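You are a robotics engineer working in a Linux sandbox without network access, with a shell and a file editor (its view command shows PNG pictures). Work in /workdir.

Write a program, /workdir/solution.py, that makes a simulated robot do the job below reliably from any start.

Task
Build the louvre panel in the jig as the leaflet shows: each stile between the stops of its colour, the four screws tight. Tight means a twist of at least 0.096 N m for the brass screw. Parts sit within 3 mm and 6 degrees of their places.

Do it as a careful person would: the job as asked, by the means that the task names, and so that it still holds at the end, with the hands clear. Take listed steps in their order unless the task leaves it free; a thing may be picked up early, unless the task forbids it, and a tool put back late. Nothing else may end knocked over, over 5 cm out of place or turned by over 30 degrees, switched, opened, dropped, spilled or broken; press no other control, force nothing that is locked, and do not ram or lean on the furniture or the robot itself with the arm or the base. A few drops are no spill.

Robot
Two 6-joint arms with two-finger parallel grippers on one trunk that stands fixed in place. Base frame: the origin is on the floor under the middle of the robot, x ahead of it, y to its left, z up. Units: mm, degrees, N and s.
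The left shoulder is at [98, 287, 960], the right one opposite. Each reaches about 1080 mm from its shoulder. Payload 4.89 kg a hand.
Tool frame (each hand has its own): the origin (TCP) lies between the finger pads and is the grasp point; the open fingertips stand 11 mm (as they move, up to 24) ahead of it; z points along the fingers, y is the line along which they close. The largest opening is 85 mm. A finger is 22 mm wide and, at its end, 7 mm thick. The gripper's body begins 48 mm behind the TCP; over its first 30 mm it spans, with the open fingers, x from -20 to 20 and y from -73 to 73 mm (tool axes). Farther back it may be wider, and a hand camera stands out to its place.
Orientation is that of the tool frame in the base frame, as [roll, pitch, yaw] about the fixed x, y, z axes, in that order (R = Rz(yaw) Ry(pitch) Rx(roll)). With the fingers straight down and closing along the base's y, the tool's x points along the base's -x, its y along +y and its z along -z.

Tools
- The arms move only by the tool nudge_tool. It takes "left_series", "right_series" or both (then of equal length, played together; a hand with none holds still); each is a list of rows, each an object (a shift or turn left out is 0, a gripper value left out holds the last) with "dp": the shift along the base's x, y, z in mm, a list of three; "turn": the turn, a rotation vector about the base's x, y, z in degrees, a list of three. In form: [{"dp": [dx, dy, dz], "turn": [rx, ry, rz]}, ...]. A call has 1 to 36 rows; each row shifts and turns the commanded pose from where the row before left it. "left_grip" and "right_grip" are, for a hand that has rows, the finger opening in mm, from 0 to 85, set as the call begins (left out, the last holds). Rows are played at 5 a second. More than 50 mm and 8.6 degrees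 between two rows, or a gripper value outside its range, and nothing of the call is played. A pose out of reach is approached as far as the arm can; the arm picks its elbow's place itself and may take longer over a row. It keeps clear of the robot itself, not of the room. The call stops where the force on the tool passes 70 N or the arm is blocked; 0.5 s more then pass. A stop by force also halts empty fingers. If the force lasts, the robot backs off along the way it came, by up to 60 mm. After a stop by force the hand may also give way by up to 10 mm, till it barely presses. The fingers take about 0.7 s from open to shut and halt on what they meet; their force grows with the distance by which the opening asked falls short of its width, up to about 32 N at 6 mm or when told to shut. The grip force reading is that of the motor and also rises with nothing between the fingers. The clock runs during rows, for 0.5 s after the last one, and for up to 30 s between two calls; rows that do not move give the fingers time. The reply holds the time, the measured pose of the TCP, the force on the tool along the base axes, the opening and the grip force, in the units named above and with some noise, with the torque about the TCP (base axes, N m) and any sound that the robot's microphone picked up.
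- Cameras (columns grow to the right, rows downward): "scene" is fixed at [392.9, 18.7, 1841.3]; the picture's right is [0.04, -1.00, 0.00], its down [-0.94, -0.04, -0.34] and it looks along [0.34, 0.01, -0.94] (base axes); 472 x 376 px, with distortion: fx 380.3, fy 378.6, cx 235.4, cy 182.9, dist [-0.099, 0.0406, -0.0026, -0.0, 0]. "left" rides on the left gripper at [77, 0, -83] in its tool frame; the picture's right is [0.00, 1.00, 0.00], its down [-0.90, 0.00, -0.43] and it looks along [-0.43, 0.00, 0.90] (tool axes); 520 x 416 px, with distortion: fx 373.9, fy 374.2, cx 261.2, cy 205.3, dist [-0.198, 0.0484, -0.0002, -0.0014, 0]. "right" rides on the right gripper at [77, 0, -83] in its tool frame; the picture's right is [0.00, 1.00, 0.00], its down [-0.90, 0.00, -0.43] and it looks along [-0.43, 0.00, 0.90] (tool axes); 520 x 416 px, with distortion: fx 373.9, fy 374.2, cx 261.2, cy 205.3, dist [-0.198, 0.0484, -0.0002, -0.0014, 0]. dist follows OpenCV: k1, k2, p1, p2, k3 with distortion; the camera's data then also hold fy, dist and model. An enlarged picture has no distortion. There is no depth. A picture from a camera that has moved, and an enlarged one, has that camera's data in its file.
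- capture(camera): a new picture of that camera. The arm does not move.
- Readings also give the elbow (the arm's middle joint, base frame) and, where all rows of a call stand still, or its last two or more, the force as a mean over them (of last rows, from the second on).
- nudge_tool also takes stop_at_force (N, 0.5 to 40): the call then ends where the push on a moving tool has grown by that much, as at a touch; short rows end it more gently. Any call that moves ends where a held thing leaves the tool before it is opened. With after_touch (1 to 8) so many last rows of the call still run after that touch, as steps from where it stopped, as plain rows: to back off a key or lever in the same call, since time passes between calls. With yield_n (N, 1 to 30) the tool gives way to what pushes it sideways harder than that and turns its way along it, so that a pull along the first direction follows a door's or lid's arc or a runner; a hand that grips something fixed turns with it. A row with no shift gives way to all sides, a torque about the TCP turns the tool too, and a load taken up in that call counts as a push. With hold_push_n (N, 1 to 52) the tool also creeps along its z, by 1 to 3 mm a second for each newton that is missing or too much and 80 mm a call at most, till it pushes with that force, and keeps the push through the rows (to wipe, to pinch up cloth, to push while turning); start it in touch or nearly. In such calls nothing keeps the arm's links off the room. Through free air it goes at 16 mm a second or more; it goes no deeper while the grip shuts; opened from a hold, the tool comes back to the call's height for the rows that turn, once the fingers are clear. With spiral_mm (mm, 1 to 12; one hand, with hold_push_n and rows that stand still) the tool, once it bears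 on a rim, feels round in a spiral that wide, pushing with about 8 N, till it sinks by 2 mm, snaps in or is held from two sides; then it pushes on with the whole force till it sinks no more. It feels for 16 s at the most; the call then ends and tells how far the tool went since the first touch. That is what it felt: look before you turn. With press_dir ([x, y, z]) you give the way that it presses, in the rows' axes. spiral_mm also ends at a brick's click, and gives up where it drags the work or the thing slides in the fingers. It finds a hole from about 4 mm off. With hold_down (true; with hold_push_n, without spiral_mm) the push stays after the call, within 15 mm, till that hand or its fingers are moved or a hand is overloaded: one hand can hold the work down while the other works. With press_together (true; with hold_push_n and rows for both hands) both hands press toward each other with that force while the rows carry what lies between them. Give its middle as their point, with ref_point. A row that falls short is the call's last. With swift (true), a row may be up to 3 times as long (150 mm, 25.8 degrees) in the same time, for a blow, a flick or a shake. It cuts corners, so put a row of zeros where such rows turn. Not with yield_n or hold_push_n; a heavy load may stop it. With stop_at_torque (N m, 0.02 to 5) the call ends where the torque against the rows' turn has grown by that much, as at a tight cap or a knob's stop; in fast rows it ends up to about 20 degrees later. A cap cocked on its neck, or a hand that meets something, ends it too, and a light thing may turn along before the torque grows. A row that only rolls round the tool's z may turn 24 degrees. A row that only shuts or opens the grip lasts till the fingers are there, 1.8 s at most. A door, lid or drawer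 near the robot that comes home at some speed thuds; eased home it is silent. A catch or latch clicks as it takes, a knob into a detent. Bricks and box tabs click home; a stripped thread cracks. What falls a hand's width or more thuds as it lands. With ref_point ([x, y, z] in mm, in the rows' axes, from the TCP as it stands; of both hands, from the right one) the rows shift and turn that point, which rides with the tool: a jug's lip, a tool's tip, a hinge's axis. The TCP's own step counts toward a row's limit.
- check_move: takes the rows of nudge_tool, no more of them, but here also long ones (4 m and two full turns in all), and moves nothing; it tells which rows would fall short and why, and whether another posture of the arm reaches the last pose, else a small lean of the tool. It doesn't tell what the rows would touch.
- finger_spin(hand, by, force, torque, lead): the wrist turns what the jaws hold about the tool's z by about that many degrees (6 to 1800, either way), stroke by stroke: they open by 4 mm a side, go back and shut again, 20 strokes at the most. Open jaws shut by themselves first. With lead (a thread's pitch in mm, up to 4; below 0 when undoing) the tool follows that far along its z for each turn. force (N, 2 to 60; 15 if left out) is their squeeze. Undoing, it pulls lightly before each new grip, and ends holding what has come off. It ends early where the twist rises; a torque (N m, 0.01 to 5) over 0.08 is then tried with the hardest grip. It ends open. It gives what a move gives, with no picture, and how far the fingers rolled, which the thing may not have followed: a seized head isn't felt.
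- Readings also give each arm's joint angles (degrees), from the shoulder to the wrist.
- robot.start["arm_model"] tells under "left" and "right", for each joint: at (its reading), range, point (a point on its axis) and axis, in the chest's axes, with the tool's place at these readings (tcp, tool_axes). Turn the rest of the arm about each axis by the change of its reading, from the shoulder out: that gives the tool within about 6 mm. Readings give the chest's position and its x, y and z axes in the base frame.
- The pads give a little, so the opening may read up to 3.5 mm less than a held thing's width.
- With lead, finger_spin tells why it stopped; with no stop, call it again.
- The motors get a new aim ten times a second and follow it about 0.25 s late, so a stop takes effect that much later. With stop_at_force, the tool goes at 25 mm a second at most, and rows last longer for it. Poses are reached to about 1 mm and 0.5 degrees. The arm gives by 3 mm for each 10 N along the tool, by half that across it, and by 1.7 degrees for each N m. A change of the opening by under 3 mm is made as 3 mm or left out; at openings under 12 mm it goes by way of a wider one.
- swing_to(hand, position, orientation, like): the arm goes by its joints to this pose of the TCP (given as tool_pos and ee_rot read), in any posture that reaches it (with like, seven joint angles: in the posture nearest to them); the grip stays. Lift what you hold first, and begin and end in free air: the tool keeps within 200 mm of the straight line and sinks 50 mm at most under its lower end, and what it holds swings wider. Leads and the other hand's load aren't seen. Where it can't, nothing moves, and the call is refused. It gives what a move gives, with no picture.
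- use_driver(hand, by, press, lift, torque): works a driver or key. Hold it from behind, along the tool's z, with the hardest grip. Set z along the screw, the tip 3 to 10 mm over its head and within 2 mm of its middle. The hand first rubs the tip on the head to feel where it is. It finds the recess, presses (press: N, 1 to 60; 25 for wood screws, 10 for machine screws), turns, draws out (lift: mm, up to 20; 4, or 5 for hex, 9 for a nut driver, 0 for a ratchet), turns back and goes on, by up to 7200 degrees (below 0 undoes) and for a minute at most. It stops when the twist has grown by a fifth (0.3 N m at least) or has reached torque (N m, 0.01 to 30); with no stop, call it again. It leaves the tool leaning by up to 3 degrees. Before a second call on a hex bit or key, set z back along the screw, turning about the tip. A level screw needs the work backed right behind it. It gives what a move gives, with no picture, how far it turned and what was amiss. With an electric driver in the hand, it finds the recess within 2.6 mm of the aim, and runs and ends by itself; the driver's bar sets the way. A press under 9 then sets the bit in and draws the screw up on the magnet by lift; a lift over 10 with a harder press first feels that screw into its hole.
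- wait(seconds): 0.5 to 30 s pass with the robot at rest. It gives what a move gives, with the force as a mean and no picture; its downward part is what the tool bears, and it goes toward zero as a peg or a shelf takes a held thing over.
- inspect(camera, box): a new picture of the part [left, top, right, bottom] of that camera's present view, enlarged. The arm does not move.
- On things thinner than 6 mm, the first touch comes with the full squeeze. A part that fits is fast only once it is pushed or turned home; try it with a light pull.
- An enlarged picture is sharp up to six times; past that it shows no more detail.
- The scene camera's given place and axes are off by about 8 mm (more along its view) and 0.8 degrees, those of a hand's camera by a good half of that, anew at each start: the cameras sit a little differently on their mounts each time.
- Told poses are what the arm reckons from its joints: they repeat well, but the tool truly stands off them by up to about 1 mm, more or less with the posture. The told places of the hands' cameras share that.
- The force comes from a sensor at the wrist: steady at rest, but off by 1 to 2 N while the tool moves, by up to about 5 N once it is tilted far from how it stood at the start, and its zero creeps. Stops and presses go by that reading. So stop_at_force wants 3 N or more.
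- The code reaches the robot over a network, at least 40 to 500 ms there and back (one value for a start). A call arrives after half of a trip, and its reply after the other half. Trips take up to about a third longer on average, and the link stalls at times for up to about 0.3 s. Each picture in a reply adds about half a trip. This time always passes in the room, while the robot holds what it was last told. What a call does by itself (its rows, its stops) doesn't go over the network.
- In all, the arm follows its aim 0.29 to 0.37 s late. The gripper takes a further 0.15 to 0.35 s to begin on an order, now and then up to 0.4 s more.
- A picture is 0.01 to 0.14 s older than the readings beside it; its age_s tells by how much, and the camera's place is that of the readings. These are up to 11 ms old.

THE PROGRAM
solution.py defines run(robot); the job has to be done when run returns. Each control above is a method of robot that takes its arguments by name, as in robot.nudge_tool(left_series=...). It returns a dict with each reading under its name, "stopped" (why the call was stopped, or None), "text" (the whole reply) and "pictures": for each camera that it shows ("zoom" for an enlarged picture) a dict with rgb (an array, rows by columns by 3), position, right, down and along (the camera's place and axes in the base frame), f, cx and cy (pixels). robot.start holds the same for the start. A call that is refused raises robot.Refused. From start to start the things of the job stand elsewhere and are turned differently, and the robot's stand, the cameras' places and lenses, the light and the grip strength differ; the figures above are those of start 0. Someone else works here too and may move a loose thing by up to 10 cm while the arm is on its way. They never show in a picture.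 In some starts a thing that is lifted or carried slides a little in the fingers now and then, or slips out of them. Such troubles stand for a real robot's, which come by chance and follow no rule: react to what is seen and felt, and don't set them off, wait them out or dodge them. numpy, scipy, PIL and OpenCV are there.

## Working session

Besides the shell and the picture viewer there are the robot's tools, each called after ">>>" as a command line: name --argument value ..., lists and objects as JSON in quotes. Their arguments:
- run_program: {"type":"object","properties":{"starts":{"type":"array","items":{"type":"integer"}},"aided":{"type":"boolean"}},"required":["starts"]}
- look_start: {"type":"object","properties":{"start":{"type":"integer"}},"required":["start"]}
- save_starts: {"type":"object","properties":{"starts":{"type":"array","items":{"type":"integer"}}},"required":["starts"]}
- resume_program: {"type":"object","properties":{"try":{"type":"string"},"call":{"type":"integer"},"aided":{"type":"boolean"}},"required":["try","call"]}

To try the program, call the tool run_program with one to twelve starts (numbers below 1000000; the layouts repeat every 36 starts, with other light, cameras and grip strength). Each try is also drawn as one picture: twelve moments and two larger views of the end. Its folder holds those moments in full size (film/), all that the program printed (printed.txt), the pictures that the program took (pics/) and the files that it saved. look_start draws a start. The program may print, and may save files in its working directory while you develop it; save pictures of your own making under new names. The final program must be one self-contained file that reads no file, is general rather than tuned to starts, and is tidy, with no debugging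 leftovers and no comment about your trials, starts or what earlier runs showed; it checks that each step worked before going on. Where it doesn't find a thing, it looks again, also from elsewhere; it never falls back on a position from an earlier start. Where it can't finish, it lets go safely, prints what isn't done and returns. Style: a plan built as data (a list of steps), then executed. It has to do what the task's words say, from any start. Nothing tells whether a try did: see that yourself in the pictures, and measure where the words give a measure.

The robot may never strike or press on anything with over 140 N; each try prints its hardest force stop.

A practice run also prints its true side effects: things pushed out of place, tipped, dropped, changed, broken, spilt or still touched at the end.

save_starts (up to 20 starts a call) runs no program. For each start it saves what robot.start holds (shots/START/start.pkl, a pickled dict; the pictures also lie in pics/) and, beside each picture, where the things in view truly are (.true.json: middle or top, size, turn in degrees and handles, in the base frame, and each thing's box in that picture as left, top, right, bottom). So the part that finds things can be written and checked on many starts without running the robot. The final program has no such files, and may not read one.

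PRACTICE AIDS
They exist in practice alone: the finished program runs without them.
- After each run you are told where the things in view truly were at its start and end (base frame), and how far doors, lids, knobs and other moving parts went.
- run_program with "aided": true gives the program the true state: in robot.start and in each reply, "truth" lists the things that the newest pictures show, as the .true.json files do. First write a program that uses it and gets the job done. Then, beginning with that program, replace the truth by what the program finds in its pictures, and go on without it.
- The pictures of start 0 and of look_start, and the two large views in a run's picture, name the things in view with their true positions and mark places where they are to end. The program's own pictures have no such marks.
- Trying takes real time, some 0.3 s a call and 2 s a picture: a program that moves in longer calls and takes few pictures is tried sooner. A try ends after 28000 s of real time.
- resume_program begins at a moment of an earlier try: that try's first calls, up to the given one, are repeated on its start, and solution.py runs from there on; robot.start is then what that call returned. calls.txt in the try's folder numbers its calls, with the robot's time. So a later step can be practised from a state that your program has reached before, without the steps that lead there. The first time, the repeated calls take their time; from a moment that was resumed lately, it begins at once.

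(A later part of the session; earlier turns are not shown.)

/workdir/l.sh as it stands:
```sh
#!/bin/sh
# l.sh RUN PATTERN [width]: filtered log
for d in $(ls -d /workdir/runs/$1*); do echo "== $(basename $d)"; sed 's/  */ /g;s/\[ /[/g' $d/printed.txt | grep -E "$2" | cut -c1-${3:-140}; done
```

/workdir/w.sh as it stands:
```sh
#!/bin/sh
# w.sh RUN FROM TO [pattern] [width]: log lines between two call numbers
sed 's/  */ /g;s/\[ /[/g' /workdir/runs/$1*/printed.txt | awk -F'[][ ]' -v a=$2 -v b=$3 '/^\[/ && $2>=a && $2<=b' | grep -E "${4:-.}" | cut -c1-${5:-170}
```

```bash
cd /workdir && ./w.sh 061_start305 706 723 . 200; grep -E '^\[(71[89]|72[012])\]' runs/061_start305/replies.txt | cut -c1-260; ls runs/061_start305/pics | grep scene; ls runs/061_start305/film; ls runs/061_start305/v07[24]*
```

```text
[706 1378] lying [2.75 682. 125. 743. ] [1.33 687. 132. 752. ] [1.15 713. 86. 791. ]
[706 1378] grasp screw 3 18
[706 1378] grasp screw 3 14
[706 1378] grasp screw 3 17.30 24.00 34.00 <[-19.2 10.2 8.3] r[-118.5 12.1 -147. ]>
[710 1392] refit screw 3 1.00 1.00 <[680.5 126.4 743.2] r[2.4 83. 30. ]> [-1.12 1.52 -0.03 0.02 0.01 -0.18]
[716 1402] gripped 15.50 [-0.98 -1.17 4.03] [0.38 -0.07 -0.23 0.04 -0.34 0.09]
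[720 1417] STOP nudge_tool stopped in row 13 (left hand): the held thing left the tool; the commanded pose is now the measured one
[722 1418] TROUBLE stand screw 3 in its hole the screw 3 has slipped out of the left hand None None
[718] {'left_series': 1} | clock: 1404.1 ; left_tool_pos: [681.2, 137.0, 792.6] ; left_ee_rot: [179.2, -51.6, -92.2] ; left_ft_force: [-1.3, -1.6, 0.0] ; left_torque: [0.1, -0.02, 0.12] ; left_finger_gap: 15.5 ; left_gripper_force: 43.0 ; left_joint angles: [-
[719] {'left_series': 36} | clock: 1413.4 ; left_tool_pos: [797.7, 180.8, 807.0] ; left_ee_rot: [151.5, 8.8, 91.5] ; left_ft_force: [-0.9, -0.8, -0.3] ; left_torque: [0.24, -0.08, 0.06] ; left_finger_gap: 18.5 ; left_gripper_force: 40.9 ; left_joint angles: [6
[720] {'left_series': 16} | clock: 1416.6 ; left_tool_pos: [843.6, 194.5, 819.1] ; left_ee_rot: [163.3, -45.2, 34.6] ; left_ft_force: [0.2, -1.7, 1.4] ; left_torque: [0.14, 0.24, 0.16] ; left_finger_gap: 0.0 ; left_gripper_force: 32.3 ; left_joint angles: [11.
000_scene.json
000_scene.png
1022_scene.json
1022_scene.png
1082_scene.json
1082_scene.png
1125_scene.json
1125_scene.png
1183_scene.json
1183_scene.png
256_scene.json
256_scene.png
748_scene.json
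748_scene.png
782_scene.json
782_scene.png
908_scene.json
908_scene.png
960_scene.json
960_scene.png
00_0s.png
01_50s.png
02_132s.png
03_217s.png
04_421s.png
05_654s.png
06_898s.png
07_1106s.png
08_1502s.png
09_1822s.png
10_2107s.png
11_2321s.png
runs/061_start305/v0728_hole_93.pkl
runs/061_start305/v0740_lying_96.pkl
runs/061_start305/v0743_survey_97.pkl
runs/061_start305/v0746_lying_98.pkl
runs/061_start305/v0749_survey_99.pkl
```

View /workdir/runs/061_start305/film.png

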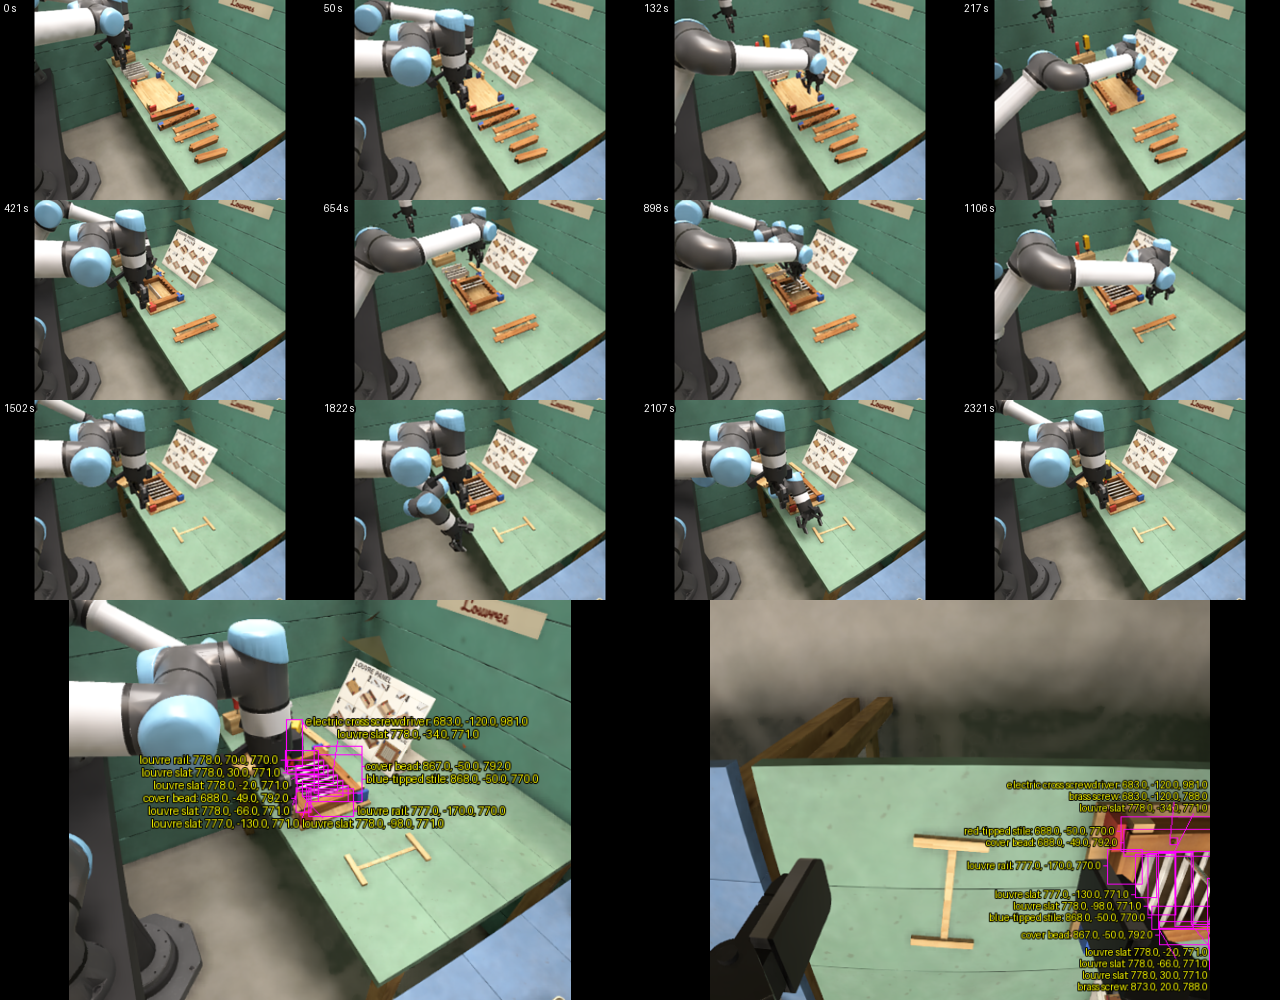

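```bash
cd /workdir && python3 show.py 2 1.5 '061_start305/v0740*' '061_start305/v0743*' '061_start305/v0746*' '061_start305/v0815*'; cat show.py; cat dev.py | head -60
```

```text
from dev import *
fs=sorted(f for a in sys.argv[3:] for f in glob.glob('runs/'+a))
save([label(kept(f).rgb if f.endswith('pkl') else np.array(Image.open(f).convert('RGB')),os.path.basename(f)[:-4]) for f in fs],int(sys.argv[1]),scale=float(sys.argv[2]))
import glob,pickle,os,sys,time,json
for f in sorted(glob.glob('/workdir/src/[0-8]*.py')): exec(compile(open(f).read(),f,'exec'))
from PIL import Image
np.set_printoptions(precision=2,suppress=True,linewidth=200)
def draw(view,things,scale=1,gamma=1,others=(),im=None):
    if im is None:
        im=cv2.resize((255*np.clip(view.rgb/255,0,1)**gamma).astype(np.uint8),None,fx=scale,fy=scale,interpolation=cv2.INTER_CUBIC)
    for shape,T in things:
        m,h=shape.pieces(apply(inverse(T),view.pose[:3,3]));m=apply(T,m);h=h@T[:3,:3].T
        if not len(m): continue
        k=view.sees(m,[o for o in others if o[1] is not T],shape)
        for a,b in zip(view.project((m-.5*h)[k]),view.project((m+.5*h)[k])):
            cv2.line(im,tuple(np.round(((a+.5)*scale-.5)*16).astype(int)),tuple(np.round(((b+.5)*scale-.5)*16).astype(int)),(0,255,255),1,cv2.LINE_AA,4)
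    return im
def save(ims,cols,name='/workdir/pics/s.png',scale=1):
    h=max(i.shape[0] for i in ims);w=max(i.shape[1] for i in ims)
    W=np.zeros(((len(ims)+cols-1)//cols*h,cols*w,3),np.uint8)
    for k,i in enumerate(ims):
        if i.ndim==2: i=np.dstack([i]*3)
        W[k//cols*h:k//cols*h+i.shape[0],k%cols*w:k%cols*w+i.shape[1]]=np.clip(i,0,255)
    if scale!=1: W=cv2.resize(W,None,fx=scale,fy=scale,interpolation=cv2.INTER_AREA)
    Image.fromarray(W).save(name)
def label(im,t):
    im=np.ascontiguousarray(np.clip(im,0,255).astype(np.uint8))
    cv2.putText(im,str(t),(4,16),0,.5,(0,0,0),3);cv2.putText(im,str(t),(4,16),0,.5,(255,255,0),1);return im
def edge_offsets(shape,pairs,width=2.5):
    "pairs: (view,T,others). per-edge offset perpendicular to the edge, in the shape's frame"
    A={};
    for v,T,o in pairs:
        t=Trace(v,shape,T,o,6)
        if not len(t.points): continue
        J=slopes(lambda d:t.predict(T@shift(*d)),3);f,w=t.match(np.zeros(len(J)),width)
        for e,j,a,b in zip(t.owners,J,f,w): A.setdefault(e,[]).append((*j,a,b))
    out={}
    for e,r in sorted(A.items()):
        r=np.array(r);J=r[:,:3];d=np.zeros(3)
        for c in(4,2,1,1):
            w=r[:,4]/(1+((r[:,3]-J@d)/c)**2)
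            N=J.T@(J*w[:,None])+np.eye(3)*2;d=np.linalg.solve(N,J.T@(w*r[:,3]))
        out[e]=(d,len(r),w.mean())
    return out
def param_fit(build,p0,T0,stations,others=(),iters=4,free=(1,1,1,.01,.01,1),cam=(.5,.5,.5,.08,.08,.08),width=3):
    "stations: list of lists of views sharing one camera pose"
    names=list(p0);p=np.array([p0[k] for k in names],float);n=len(p);T=T0.copy();ns=len(stations)
    dc=np.zeros((ns,6));base=[[v.pose.copy() for v in st] for st in stations]
    for it in range(iters):
        S=build(**dict(zip(names,p)));E=S.edges
        dE=[(build(**dict(zip(names,p+d*.05))).edges-E)/.05 for d in np.eye(n)]
        rows=[];F=[];W=[]
        for k,st in enumerate(stations):
            for v,b in zip(st,base[k]):
                v.pose=nudged(b,dc[k]);t=Trace(v,S,T,others,8)
                if not len(t.points): continue
                a,bb=E[t.owners,0],E[t.owners,1];fr=(np.sum((t.points-a)*(bb-a),1)/np.sum((bb-a)**2,1))[:,None]
                Jo=slopes(lambda d:t.predict(nudged(T,d)),6);Jc=slopes(lambda d:t.predict(T,nudged(v.pose,d)),6)
                J=np.zeros((len(Jo),n+6+6*ns));J[:,n:n+6]=Jo;J[:,n+6+6*k:n+12+6*k]=Jc
                for i,e in enumerate(dE): J[:,i]=np.sum(Jo[:,:3]*(e[t.owners,0]*(1-fr)+e[t.owners,1]*fr),1)
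                f,w=t.match(np.zeros(len(J)),width if it<2 else 1.5);rows.append(J);F.append(f);W.append(w)
        J=np.vstack(rows);F=np.concatenate(F);W=np.concatenate(W);sig=np.r_[np.full(n,2.),free,np.tile(cam,ns)];d=np.zeros(len(sig));cur=np.r_[np.zeros(n+6),dc.ravel()]
        for c in(3,2,1,1):
```

View /workdir/pics/s.png

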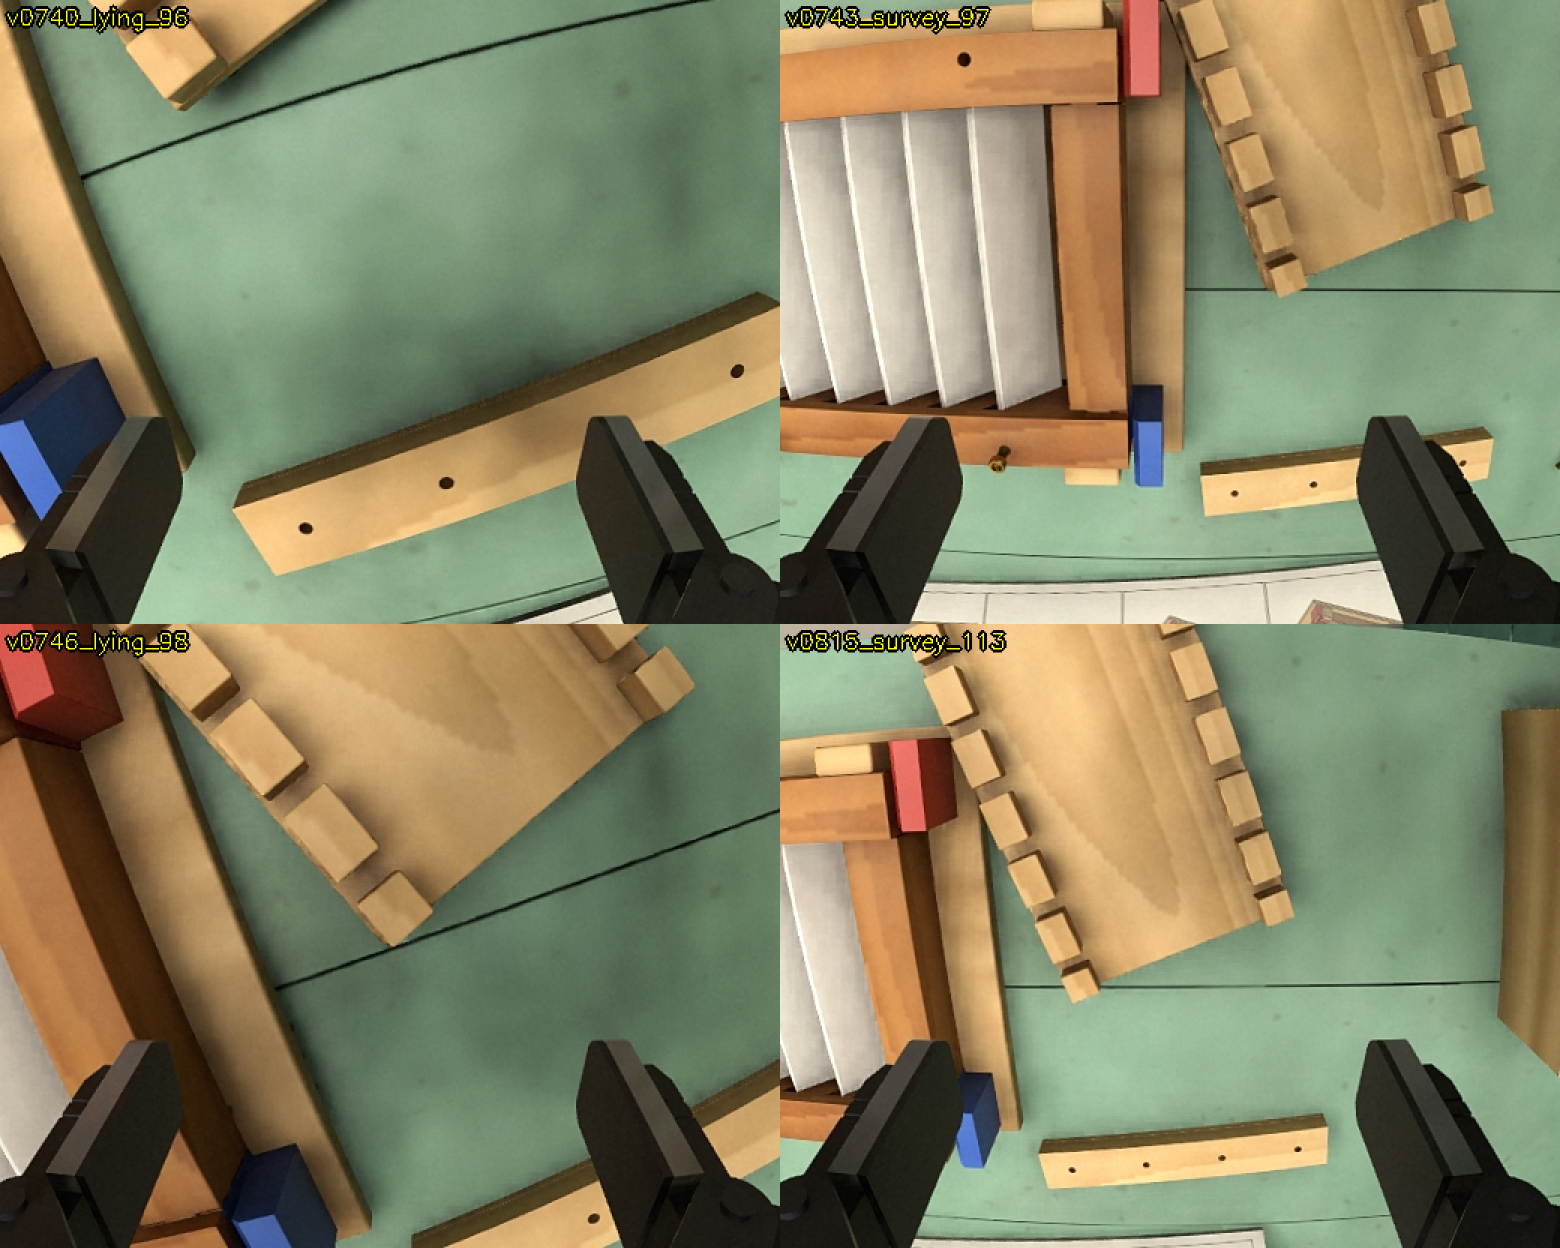

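```bash
cd /workdir && python3 show.py 3 1.1 '061_start305/v0749*' '061_start305/v0752*' '061_start305/v0809*' '061_start305/v0812*' '061_start305/v0821*' '061_start305/v0824*' '061_start305/v0827*' '061_start305/v0830*' '061_start305/pics/782_scene.png'
```

```text
(no output)
```

View /workdir/pics/s.png

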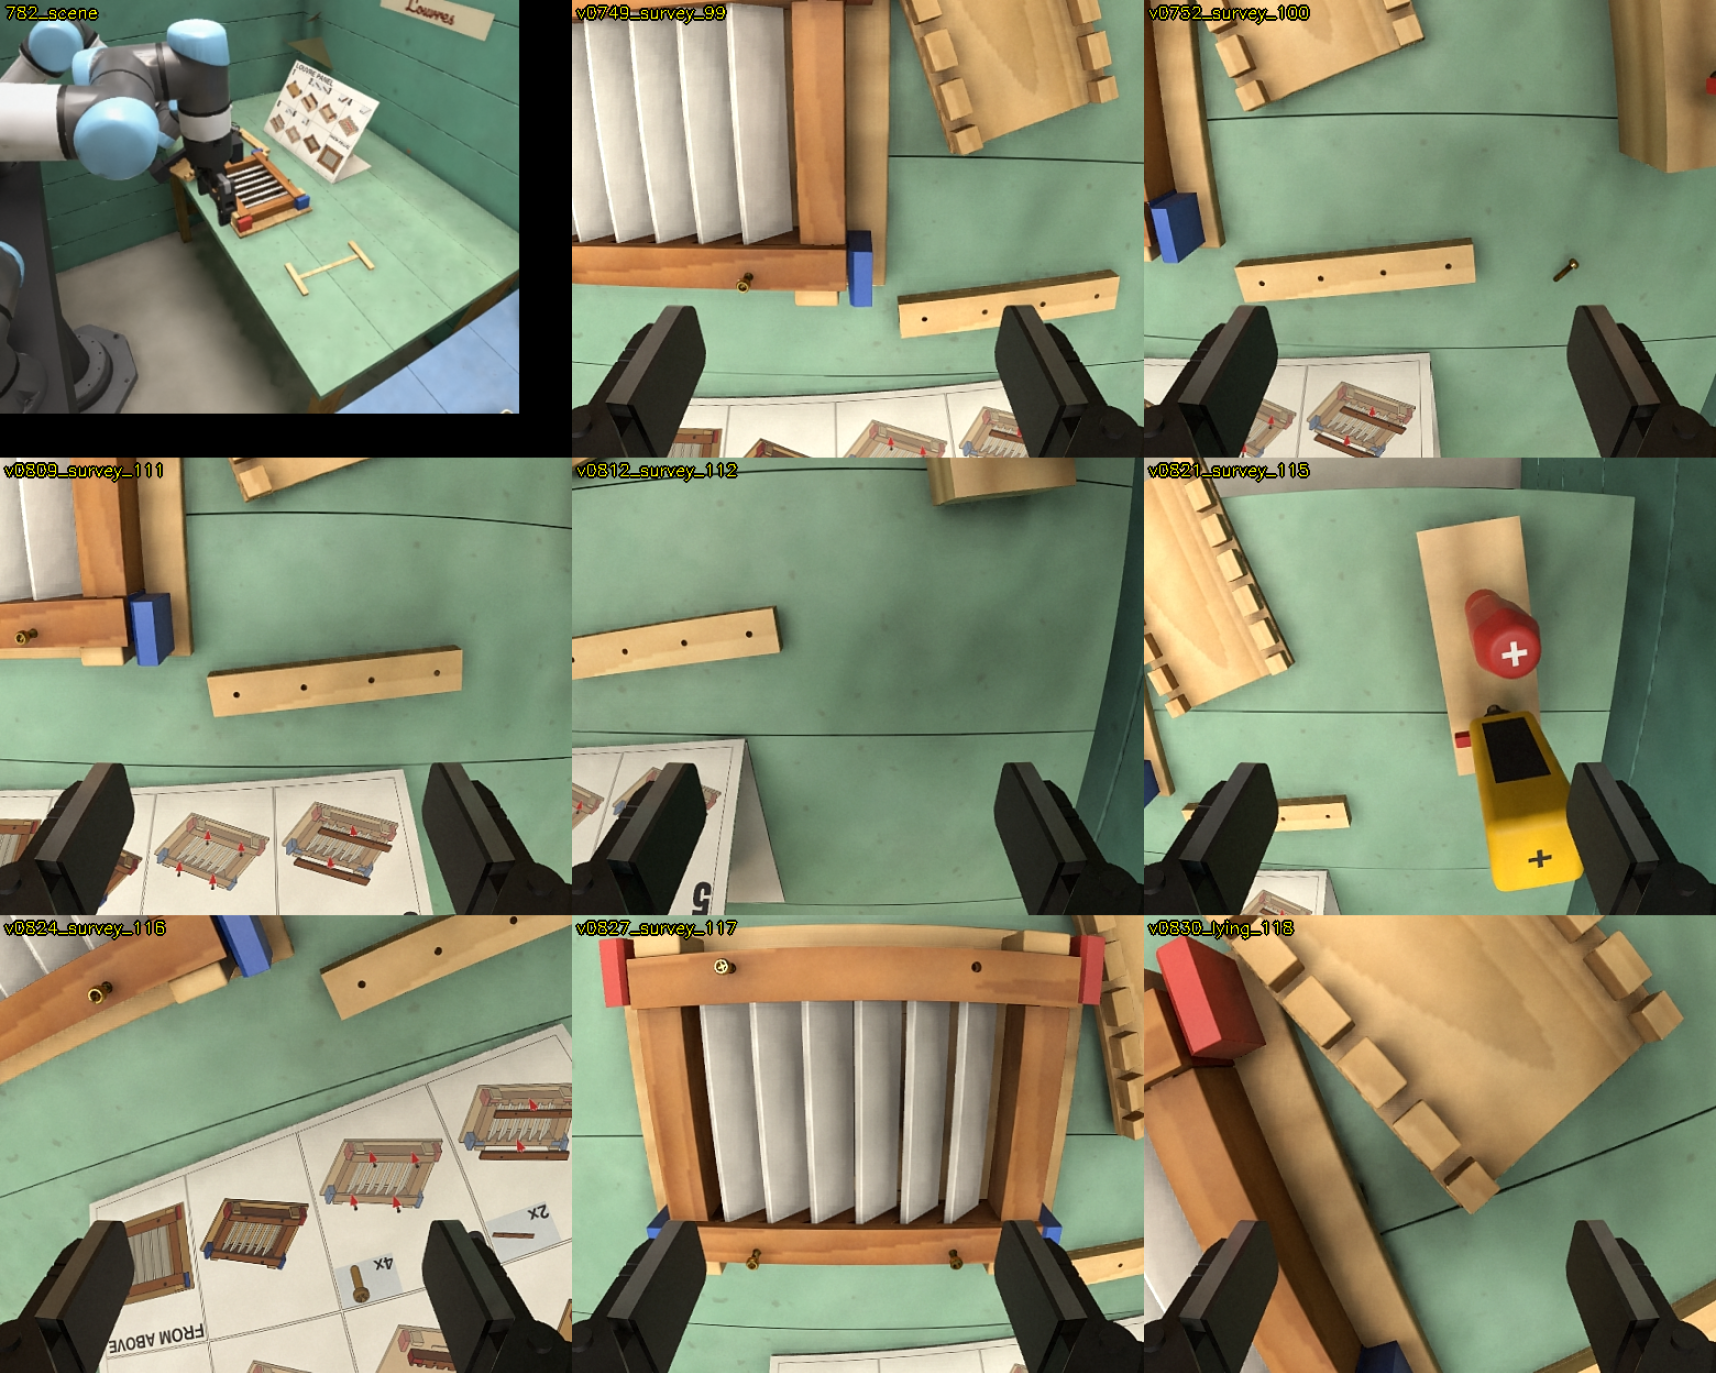

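```bash
cd /workdir && ./l.sh 061_start308 'DONE|TROUBLE|FAILED|SWEEP|SOUND|STOP|lying .2|gripped|set down' 170 | awk '/DONE 17/{f=1} f' | head -40
```

```text
[638 1181] DONE 17 stand screw 3 in its hole tries 0 cpu 46.27
[650 1199] lying [2.91 1033. 275. 743. ] [1.03 1028. 280. 752. ]
[661 1226] gripped 9.40 [-2.25 3.32 2.12] [0.91 -0.21 0.38 -0.25 0. -0.02]
[664 1235] STOP nudge_tool stopped in row 14 (left hand): the held thing left the tool; the commanded pose is now the measured one
[666 1236] TROUBLE stand screw 4 in its hole the screw 4 has slipped out of the left hand None None
[709 1302] TROUBLE stand screw 4 in its hole no screw is to be seen None None
[733 1346] lying [2.63 928. 155. 752. ] [1.57 928. 155. 744. ]
[733 1346] SWEEP 110.40 <[949.6 148.9 764.8] r[-172. 0. -107.]> [-0.97 0.26 0. ]
[734 1346] TROUBLE stand screw 4 in its hole the screw lies where the fingers cannot get at it None None
[755 1390] lying [2.39 929. 145. 743. ] [1.34 923. 157. 752. ]
[755 1390] SWEEP 110.40 <[951.3 139.1 764.3] r[-172. 0. -107.6]> [-0.97 0.26 0. ]
[756 1390] TROUBLE stand screw 4 in its hole the screw lies where the fingers cannot get at it None None
[783 1452] lying [2.36 928. 155. 752. ] [1.75 928. 155. 744. ]
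[783 1452] SWEEP 110.40 <[949.5 148.9 764.8] r[-172. 0. -107.]> [-0.97 0.26 0. ]
[784 1452] TROUBLE stand screw 4 in its hole the screw lies where the fingers cannot get at it None None
[845 1565] TROUBLE stand screw 4 in its hole no screw is to be seen None None
[845 1565] FAILED 18 stand screw 4 in its hole
[846 1566] DONE 18 stand screw 4 in its hole tries 5 cpu 126.25
[857 1586] gripped 42.10 [-2.09 3.49 0.3 ] [0.35 -1.23 0.91 -0.1 -0.03 0.18]
[878 1628] SOUND click
[890 1651] DONE 19 tighten screw 1 tries 0 cpu 131.86
[905 1689] SOUND click
[917 1710] DONE 20 tighten screw 2 tries 0 cpu 138.78
[934 1740] SOUND click
[945 1759] DONE 21 tighten screw 3 tries 0 cpu 141.43
```

```bash
cd /workdir && cat src/60_slats.py; ./l.sh 061_start307 'DONE|TROUBLE|FAILED|HUNT|SOUND|STOP|LEANT|gripped|set down|refit slat|found comb|grasp' 150 | awk '/DONE 7/{f=1} f' | head -70
```

```text
# ---------------------------------------------------------------- slats
# The grooves slope so that only the right hand can follow them; the left one fetches the slats for it.

SLAT_SLACK = (6, 0.3, 5, 0.5, 5, 0.5)


def pick_slat(shop, name):
    """Takes a slat near one end: by its faces where it stands on edge, by its edges where it lies flat."""
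    hand = shop.left
    T = shop.locate(hand, name, shop.survey_supplies)
    if abs(T[2, 2]) > 0.7:  # the hand leans off the middle to leave room for the other, the more so with its camera inward
        options = bar_grasps(SLAT, T, (20, 13), (-52, -60, -68), (30, 24, 38), 30)
        inward = bar_grasps(SLAT, T, (20, 13), (-60, -68), (38, 46))
    else:
        options = inward = bar_grasps(SLAT, T, (), (-52, -44, -60, -68), range(-24, 41, 8), 8)
    options = options + [(cost + 1, width, grasp @ turn(z=180)) for cost, width, grasp in inward]
    take(hand, name, choose_grasp(hand, name, options, (), 50.0), (1.5, 2, 1, 1, 0.3, 1), 50.0)


def watch_load(hand, far, yaw, tilt):
    """The other hand's view of the slat in this hand, and the slat's pose in it."""
    guess = hand.pose @ hand.load[1]
    view = hand.other.look_at(guess[:3, 3], far, yaw, tilt, (0, 15, -15, 30, -30), grip=50.0)
    view.blinds.append((gripper_shape(hand.gap), hand.pose))
    fit = fit_slid(hand, hand.pose, [view], SLAT_SLACK)
    keep("watch", view, T=fit.pose)  # dev
    note("watch", fit.share, fit.support, np.r_[difference(np.eye(4), inverse(guess) @ fit.pose)])  # dev
    if fit.share < 0.55:
        raise Trouble(f"the slat has shifted in the {hand.side} hand")
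    view.blinds.append((SLAT, fit.pose))
    return view, fit.pose


def meeting(shop):
    """Where over the jig to pass the slat on, and its pose in the left hand for that."""
    left, right = shop.left, shop.right
    helds = [T for T in (left.load[1] @ half for half in HALF_TURNS) if inverse(T)[0, 3] > 0]
    options = [(right.jig @ flat(x, y, 125, yaw) @ turn(x=roll), held)
               for x, y in ((-20, -20), (-50, 20)) for yaw in (90, 70, 110, 180, 0) for roll in range(-45, 46, 15) for held in helds]
    costs = np.arange(len(options)) * 0.02
    for hand, poses in ((left, [T @ inverse(held) for T, held in options]), (right, [T @ FINGERS_DOWN for T, _ in options])):
        poses = np.array(poses)
        costs += hand.price(poses, 50.0) + 10 * (1 + poses[:, 2, 2]) ** 2
    note("meeting", costs.min(), options[costs.argmin()][0])  # dev
    return options[costs.argmin()]


def hand_over(shop, depth):
    """Passes the slat from the left hand to the right one, which grips it so deep."""
    left, right = shop.left, shop.right
    shop.park(right)
    place, held = meeting(shop)
    left.load = SLAT, held
    left.travel(place @ inverse(held))
    _, slat = watch_load(left, 210, (yaw_of(place) - 25) % 180 - 45, 45)
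    left.load = SLAT, inverse(left.pose) @ slat
    grasps = np.array([grasp_pose(7, 19 - depth, offset, 0, 0) for offset in range(-20, -57, -6)])
    pass_on(left, 7.0, grasps[np.minimum(right.room(slat @ grasps, 22.0, skip=("other load",)), 5).argmax()])


def slide_down(hand, length, force):
    """Goes along the grooves by whole steps of the arm. Tells whether it met something."""
    steps = int(round(length / np.sqrt(2)))
    marks = [*range(2, abs(steps), 2), abs(steps)]
    return hand.play([moved(hand.aim, np.sign(steps) * k * np.array([0, 1, -1])) for k in marks], stop_at_force=force)


def sight_slat(shop):
    """Brings the slat's pose in the right hand up to date; the left camera sees its face, and so how it has slid.

    Tells how far across the grooves the right camera sees the panel off its known place."""
    hand = shop.right
    view, seen = watch_load(hand, 230, -90, 45)
    guess = hand.pose @ hand.load[1]
    (x, _, z), (_, pitch, _) = difference(np.eye(4), inverse(guess) @ inverse(panel_offset(shop, view)) @ seen)
    hand.load = SLAT, nudged(hand.load[1], (x, 0, z, 0, pitch, 0))
    across = panel_offset(shop, hand.look())[:3, 3] @ guess[:3, 1]
    note("sight", np.array([x, z, pitch]), across)  # dev
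    return across


def enter_slat(shop, place):
    """Slides the slat into its grooves as far as the fingers can follow, and lets go. Tells how far it has yet to go."""
    hand = shop.right

    def short():
        return (inverse(seat) @ hand.pose @ hand.load[1])[2, 3]

    shop.park(shop.left)
    hand.travel(place @ shift(z=66) @ inverse(hand.load[1]))
    for dx, dy in SEARCH:
        seat = place @ shift(y=sight_slat(shop))
        goals = np.array([seat @ shift(dx, 0.9 * dy, z) @ inverse(hand.load[1]) for z in range(12, 55)])
        stop = 12 + np.argmax(np.r_[hand.room(goals[:16], 11.0) > 0.5, True])
        hand.line(goals[-1], 6)
        hand.settle(goals[-1])
        note("slat at", dx, dy, stop, (inverse(seat) @ hand.pose @ hand.load[1]))  # dev
        slide_down(hand, short() - stop, 4.0)
        left_to_go = short()
        note("slid", left_to_go, hand.force, hand.torque)  # dev
        if left_to_go < 30.5:
            hand.release(11)
            slide_down(hand, -18, 15.0)
            return left_to_go
        slide_down(hand, left_to_go - 54, 15.0)
    raise Trouble("the slat does not enter its grooves")


def push_slat(shop, place, out):
    """Pushes a slat that stands out by so much to the ends of its grooves, with the shut fingertips."""
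    hand, push = shop.right, place @ shift(y=4) @ grasp_pose(0, 19, -10, 0, 0)
    hand.travel(push @ shift(z=-out - 8), 0.0)
    slide_down(hand, out + 9, 5.0)
    note("pushed", (inverse(push) @ hand.pose)[:3, 3], hand.force)  # dev
    hand.line(hand.aim @ shift(z=-50), 15)


def slat_in_grooves(shop, name, place):
    """Looks for a slat in the grooves. Tells how far its ends are off their places, or None if there is none."""
    world = shop.world
    shop.park(shop.left)
    view = view_panel(shop, min(apply(inverse(shop.right.jig), place[:3, 3])[1] - 45, 0) + (0, -20, 20)[shop.tries % 3])
    fits = [Fit(SLAT, place @ shift(z=out), [view], (2, 0.5, 5, 1, 2, 0.3), world.things(skip=(name,))) for out in (0, 10, 20, 30)]
    fit = max(fits, key=lambda fit: fit.share - 0.1 * (fit is not fits[0]))
    note("MISS", name, np.array([fit.share for fit in fits]), miss_of(fit.pose, place, 80).ravel())  # dev
    if fit.share < 0.55 or abs((inverse(place) @ fit.pose)[1, 3]) > 2.5:
        return None
    world.put(name, SLAT, fit.pose)
    return miss_of(fit.pose, place, 80)


def fit_slat(shop, name, y, depth):
    def place():
        return between_stiles(shop, y, 19) @ turn(x=45)

    held = name in (shop.left.held, shop.right.held)
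    miss = slat_in_grooves(shop, name, place()) if shop.tries and not held else None
    if miss is not None:
        push_slat(shop, place(), np.linalg.norm(miss, axis=1).max())
    else:
        if not held:
            shop.park(shop.right)
            pick_slat(shop, name)
        if shop.right.held != name:
            hand_over(shop, depth)
        out = enter_slat(shop, place())
        shop.world.lost[name] = place()
        push_slat(shop, place(), out)
    miss = slat_in_grooves(shop, name, place())
    if miss is None or miss[:, 2].max() > 1.8 or np.linalg.norm(miss, axis=1).max() > 3.5:
        raise Trouble("the slat is not home")
    shop.seated.add(name)
[274 560] DONE 7 slide in slat 1 tries 0 cpu 20.71
[278 569] refit slat 2 1.00 1.00 <[777. 272.9 767.1] r[0.7 -0. 171.9]> [0.24 0.06 -0.08 -0.12 0.03 0.04]
[278 569] grasp slat 2 1.23 7.00 17.00 <[60.2 -0. 25.1] r[180. 30. -0.]>
[282 576] refit slat 2 0.98 0.47 <[777. 273.6 767.3] r[0.1 -0. 171.9]> [0.02 0.68 0.19 0.54 -0.1 -0. ]
[287 585] gripped 6.70 [1.74 -0.16 1.02] [-0.25 -0.54 1.14 -0.11 0.22 0.18]
[289 588] STOP nudge_tool stopped in row 3 (left hand): the held thing left the tool; the commanded pose is now the measured one
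[291 590] TROUBLE slide in slat 2 the slat 2 has slipped out of the left hand None None
[307 619] found comb <[783.8 320.1 740. ] r[-0. -0. 82.]>
[316 638] HUNT slat 2 [773.51 272.12 770. ] <[635.4 300.1 740.7] r[-95.7 -3.6 -89.7]>
[319 648] refit slat 2 0.33 0.11 <[634.8 299.8 738.3] r[-95.7 -2.4 -89.8]> [-0.63 -0.23 -2.44 1.2 -0.01 -0.19]
[320 648] TROUBLE slide in slat 2 the slat 2 is not where it was None None
[336 678] found comb <[783.6 320.1 740. ] r[-0. -0. 82.]>
[345 697] HUNT slat 2 [773.13 272.43 770. ] <[635.5 269.4 741.7] r[-94.3 -1.5 -89.9]>
[348 707] refit slat 2 0.46 0.15 <[634.8 266.4 740. ] r[-94.2 -1. -89.9]> [-0.65 -2.99 -1.71 0.48 -0.08 -0.07]
[349 707] TROUBLE slide in slat 2 the slat 2 is not where it was None None
[365 736] found comb <[783.7 320.2 740. ] r[-0. -0. 82.]>
[374 754] HUNT slat 2 [773.25 272.36 770. ] <[774.1 277.5 767.2] r[-165.6 -0.2 -8. ]>
[377 762] refit slat 2 0.80 0.40 <[773.9 277.4 767.2] r[-165.6 -0.1 -8.1]> [-0.21 -0.09 0.01 -0.04 0.02 -0.02]
[377 762] grasp slat 2 1.92 7.00 17.00 <[-68.2 0. 25.1] r[180. 30. 180.]>
[381 768] refit slat 2 0.73 0.08 <[774.2 278.2 767.1] r[14.3 -0.1 -8.1]> [0.26 0.73 -0.12 -0.11 0.03 -0.06]
[382 768] TROUBLE slide in slat 2 the slat 2 does not show where it was None None
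[398 798] found comb <[784. 320. 740.] r[-0. -0. 82.1]>
[407 816] HUNT slat 2 [772.96 272.87 770. ] <[772.5 267.4 769. ] r[-17.4 0.2 -8. ]>
[410 824] refit slat 2 0.72 0.21 <[771.9 267.9 769. ] r[-16.5 0.2 -8. ]> [-0.6 0.53 -0.01 0.89 -0.12 -0. ]
[411 824] TROUBLE slide in slat 2 the slat 2 is not where it was None None
[427 854] found comb <[783.9 320.1 740. ] r[-0. -0. 81.9]>
[436 872] HUNT slat 2 [773.05 272.65 770. ] <[773.9 277.5 768.1] r[-165.5 0.1 -8. ]>
[439 880] refit slat 2 0.81 0.43 <[773.7 277.5 768.2] r[-166.1 0.1 -8.1]> [-0.22 0.08 0.1 -0.53 0.11 -0.08]
[439 880] grasp slat 2 14.76 7.00 17.00 <[-70.1 0. 24.5] r[180. -38. 0.]>
[443 891] refit slat 2 0.98 0.75 <[774. 277.5 768. ] r[13.9 0.1 -8. ]> [0.34 -0.03 -0.22 -0.08 0. 0.06]
[446 898] gripped 9.20 [2.51 -1.1 2.77] [0.73 -0.78 0.57 -0.66 0.23 0.1 ]
[449 906] STOP nudge_tool stopped in row 15 (left hand): the held thing left the tool; the commanded pose is now the measured one
[451 907] TROUBLE slide in slat 2 the slat 2 has slipped out of the left hand None None
[451 907] FAILED 8 slide in slat 2
[452 909] DONE 8 slide in slat 2 tries 5 cpu 66.62
[455 915] refit slat 3 0.19 0.11 <[788.8 370.3 766.9] r[0.3 -0. 173.7]> [-1.55 2.58 -0.02 -0.06 0.01 1.79]
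[456 915] TROUBLE slide in slat 3 the slat 3 is not where it was None None
[481 962] HUNT slat 3 [790.39 367.69 770. ] <[930.9 382.7 743.8] r[91. -0.1 177.7]>
[484 971] refit slat 3 1.00 1.00 <[930.8 382.7 743.1] r[90.9 0.3 177.8]> [-0.17 0.04 -0.65 0.13 -0.43 0.02]
[484 971] grasp slat 3 6.31 37.00 47.00 <[68. -22.5 -0. ] r[-90. 0. 0.]>
[488 981] refit slat 3 0.91 0.55 <[931.2 383.1 744.2] r[-89.2 0.1 177.8]> [0.38 0.41 1.01 0.06 0.28 0.03]
[491 989] gripped 0.00 [1.43 1.66 3.86] [0.41 0.5 4.28 -0.29 -0.43 -0.09]
[494 994] TROUBLE slide in slat 3 the fingers did not close on the slat 3 None None
[519 1040] HUNT slat 3 [931.15 383.14 770. ] <[932.3 369.1 744. ] r[-89.6 0.4 0.8]>
[522 1048] refit slat 3 1.00 1.00 <[932.5 369.1 743.7] r[-89.7 0.7 0.8]> [0.29 -0.02 -0.27 -0.08 0.3 0.02]
[522 1048] grasp slat 3 4.42 37.00 47.00 <[-60. -22.8 0. ] r[90. 0. 148.]>
[526 1055] refit slat 3 0.97 0.83 <[932.1 369.4 743.8] r[-89.9 -0. 0.8]> [-0.44 0.38 0.04 -0.19 -0.68 -0.01]
[528 1060] gripped 47.40 [1.9 0.4 1.8] [0.37 0.66 20.66 0.14 0.21 -0.05]
[531 1063] TROUBLE slide in slat 3 the fingers did not close on the slat 3 None None
[556 1110] HUNT slat 3 [932.19 368.73 770. ] <[932.2 368.8 743.9] r[-89.3 0.3 0.8]>
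[559 1118] refit slat 3 1.00 1.00 <[932.5 369.3 743.7] r[-89.5 0.5 0.8]> [0.35 0.47 -0.21 -0.2 0.27 0.03]
[559 1118] grasp slat 3 5.79 37.00 47.00 <[-76. -22.8 0. ] r[90. 0. 148.]>
[563 1124] refit slat 3 0.97 0.89 <[932.5 369.4 743.9] r[-89.6 0. 0.8]> [-0.06 0.08 0.19 -0.13 -0.55 -0.02]
[565 1129] gripped 47.40 [2. -0.2 1.5] [-0.32 -0.18 24.25 0.23 -0.2 0.27]
[568 1132] TROUBLE slide in slat 3 the fingers did not close on the slat 3 None None
[593 1180] HUNT slat 3 [932.22 368.8 770. ] <[932.3 368.9 743.5] r[90.7 0.3 0.9]>
[596 1187] refit slat 3 1.00 1.00 <[932.5 369.2 743.7] r[90.5 0.6 0.8]> [0.15 0.32 0.16 -0.19 0.22 -0.07]
[596 1187] grasp slat 3 20.50 37.00 47.00 <[-60. -22.8 0. ] r[90. 0. 148.]>
[600 1194] refit slat 3 0.94 0.67 <[932.1 369.5 743.8] r[-89.7 -0. 0.8]> [-0.34 0.23 0.06 -0.18 -0.58 0.03]
[602 1199] gripped 47.70 [1.5 0.4 2.2] [0.34 -0.07 20.9 0.09 -0.18 0.14]
[605 1202] TROUBLE slide in slat 3 the fingers did not close on the slat 3 None None
[630 1249] HUNT slat 3 [932.22 368.82 770. ] <[932.3 368.9 743.7] r[90.9 0.4 0.8]>
[633 1257] refit slat 3 1.00 1.00 <[932.5 369.1 743.9] r[90.7 0.5 0.8]> [0.14 0.17 0.18 -0.22 0.17 -0.02]
[633 1257] grasp slat 3 21.77 37.00 47.00 <[-76. -22.8 0. ] r[90. 0. 148.]>
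[637 1264] refit slat 3 0.98 0.91 <[932.2 369.4 743.7] r[-89.4 -0. 0.8]> [-0.25 0.27 -0.15 -0.11 -0.55 0.02]
[639 1268] gripped 47.40 [2. 0.7 1.8] [0.13 -0.14 24.44 0.01 -0.3 0.06]
[642 1272] TROUBLE slide in slat 3 the fingers did not close on the slat 3 None None
[642 1272] FAILED 9 slide in slat 3
[643 1274] DONE 9 slide in slat 3 tries 5 cpu 110.84
[661 1304] HUNT slat 4 [772.62 239.12 770. ] <[841.7 219. 773.8] r[80. 11.2 117.5]>
```

```bash
cd /workdir && ls runs/061_start307/v03[01]* runs/061_start307/v04[34]*; python3 show.py 3 1.1 '061_start307/v0316*' '061_start307/v0381*' '061_start307/v0443*' '061_start307/v0455*' ; grep -E '^\[(44[4-9])\]' runs/061_start307/replies.txt | cut -c1-250
```

```text
runs/061_start307/v0304_survey_35.pkl
runs/061_start307/v0304_survey_36.pkl
runs/061_start307/v0316_hunt_slat_2_37.pkl
runs/061_start307/v0316_hunt_slat_2_38.pkl
runs/061_start307/v0316_hunt_slat_2_39.pkl
runs/061_start307/v0319_pre_slat_2_40.pkl
runs/061_start307/v0436_hunt_slat_2_66.pkl
runs/061_start307/v0436_hunt_slat_2_67.pkl
runs/061_start307/v0436_hunt_slat_2_68.pkl
runs/061_start307/v0439_pre_slat_2_69.pkl
runs/061_start307/v0443_hover_slat_2_70.pkl
[444] {'left_series': 1} | clock: 892.3 ; left_tool_pos: [701.9, 269.4, 841.2] ; left_ee_rot: [-162.4, -36.4, -18.6] ; left_ft_force: [2.7, 0.4, 0.3] ; left_torque: [-0.06, 0.34, 0.01] ; left_finger_gap: 17.0 ; left_gripper_force: 0.0 ; left_joint an
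[445] {'left_series': 13, 'stop_at_force': 6.0} | clock: 895.8 ; left_tool_pos: [704.6, 280.9, 791.3] ; left_ee_rot: [-162.4, -36.4, -18.6] ; left_ft_force: [2.0, 0.2, 1.0] ; left_torque: [-0.06, 0.32, 0.04] ; left_finger_gap: 17.0 ; left_gripper_for
[446] {'left_series': 3, 'left_grip': 0.0} | clock: 897.8 ; left_tool_pos: [704.6, 280.7, 792.4] ; left_ee_rot: [-163.5, -36.6, -18.0] ; left_ft_force: [2.5, -1.8, 3.4] ; left_mean force: [2.51, -1.1, 2.77] ; left_torque: [-0.57, 0.38, -0.02] ; left_
[447] {'left_series': 3} | clock: 899.5 ; left_tool_pos: [704.6, 281.6, 806.5] ; left_ee_rot: [-162.6, -36.5, -18.4] ; left_ft_force: [2.1, 0.4, -1.3] ; left_torque: [-0.2, 0.32, 0.02] ; left_finger_gap: 7.0 ; left_gripper_force: 31.6 ; left_joint an
[448] {'left_series': 3} | clock: 901.0 ; left_tool_pos: [704.8, 281.5, 841.5] ; left_ee_rot: [-162.4, -36.5, -18.5] ; left_ft_force: [2.2, 0.4, -1.7] ; left_torque: [-0.18, 0.32, 0.07] ; left_finger_gap: 7.0 ; left_gripper_force: 32.0 ; left_joint a
[449] {'left_series': 18} | clock: 905.5 ; left_tool_pos: [790.7, 96.9, 908.7] ; left_ee_rot: [-178.3, -29.7, -75.3] ; left_ft_force: [2.1, -0.3, -2.4] ; left_torque: [-0.1, 0.24, -0.1] ; left_finger_gap: 0.0 ; left_gripper_force: 24.2 ; left_joint a
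```

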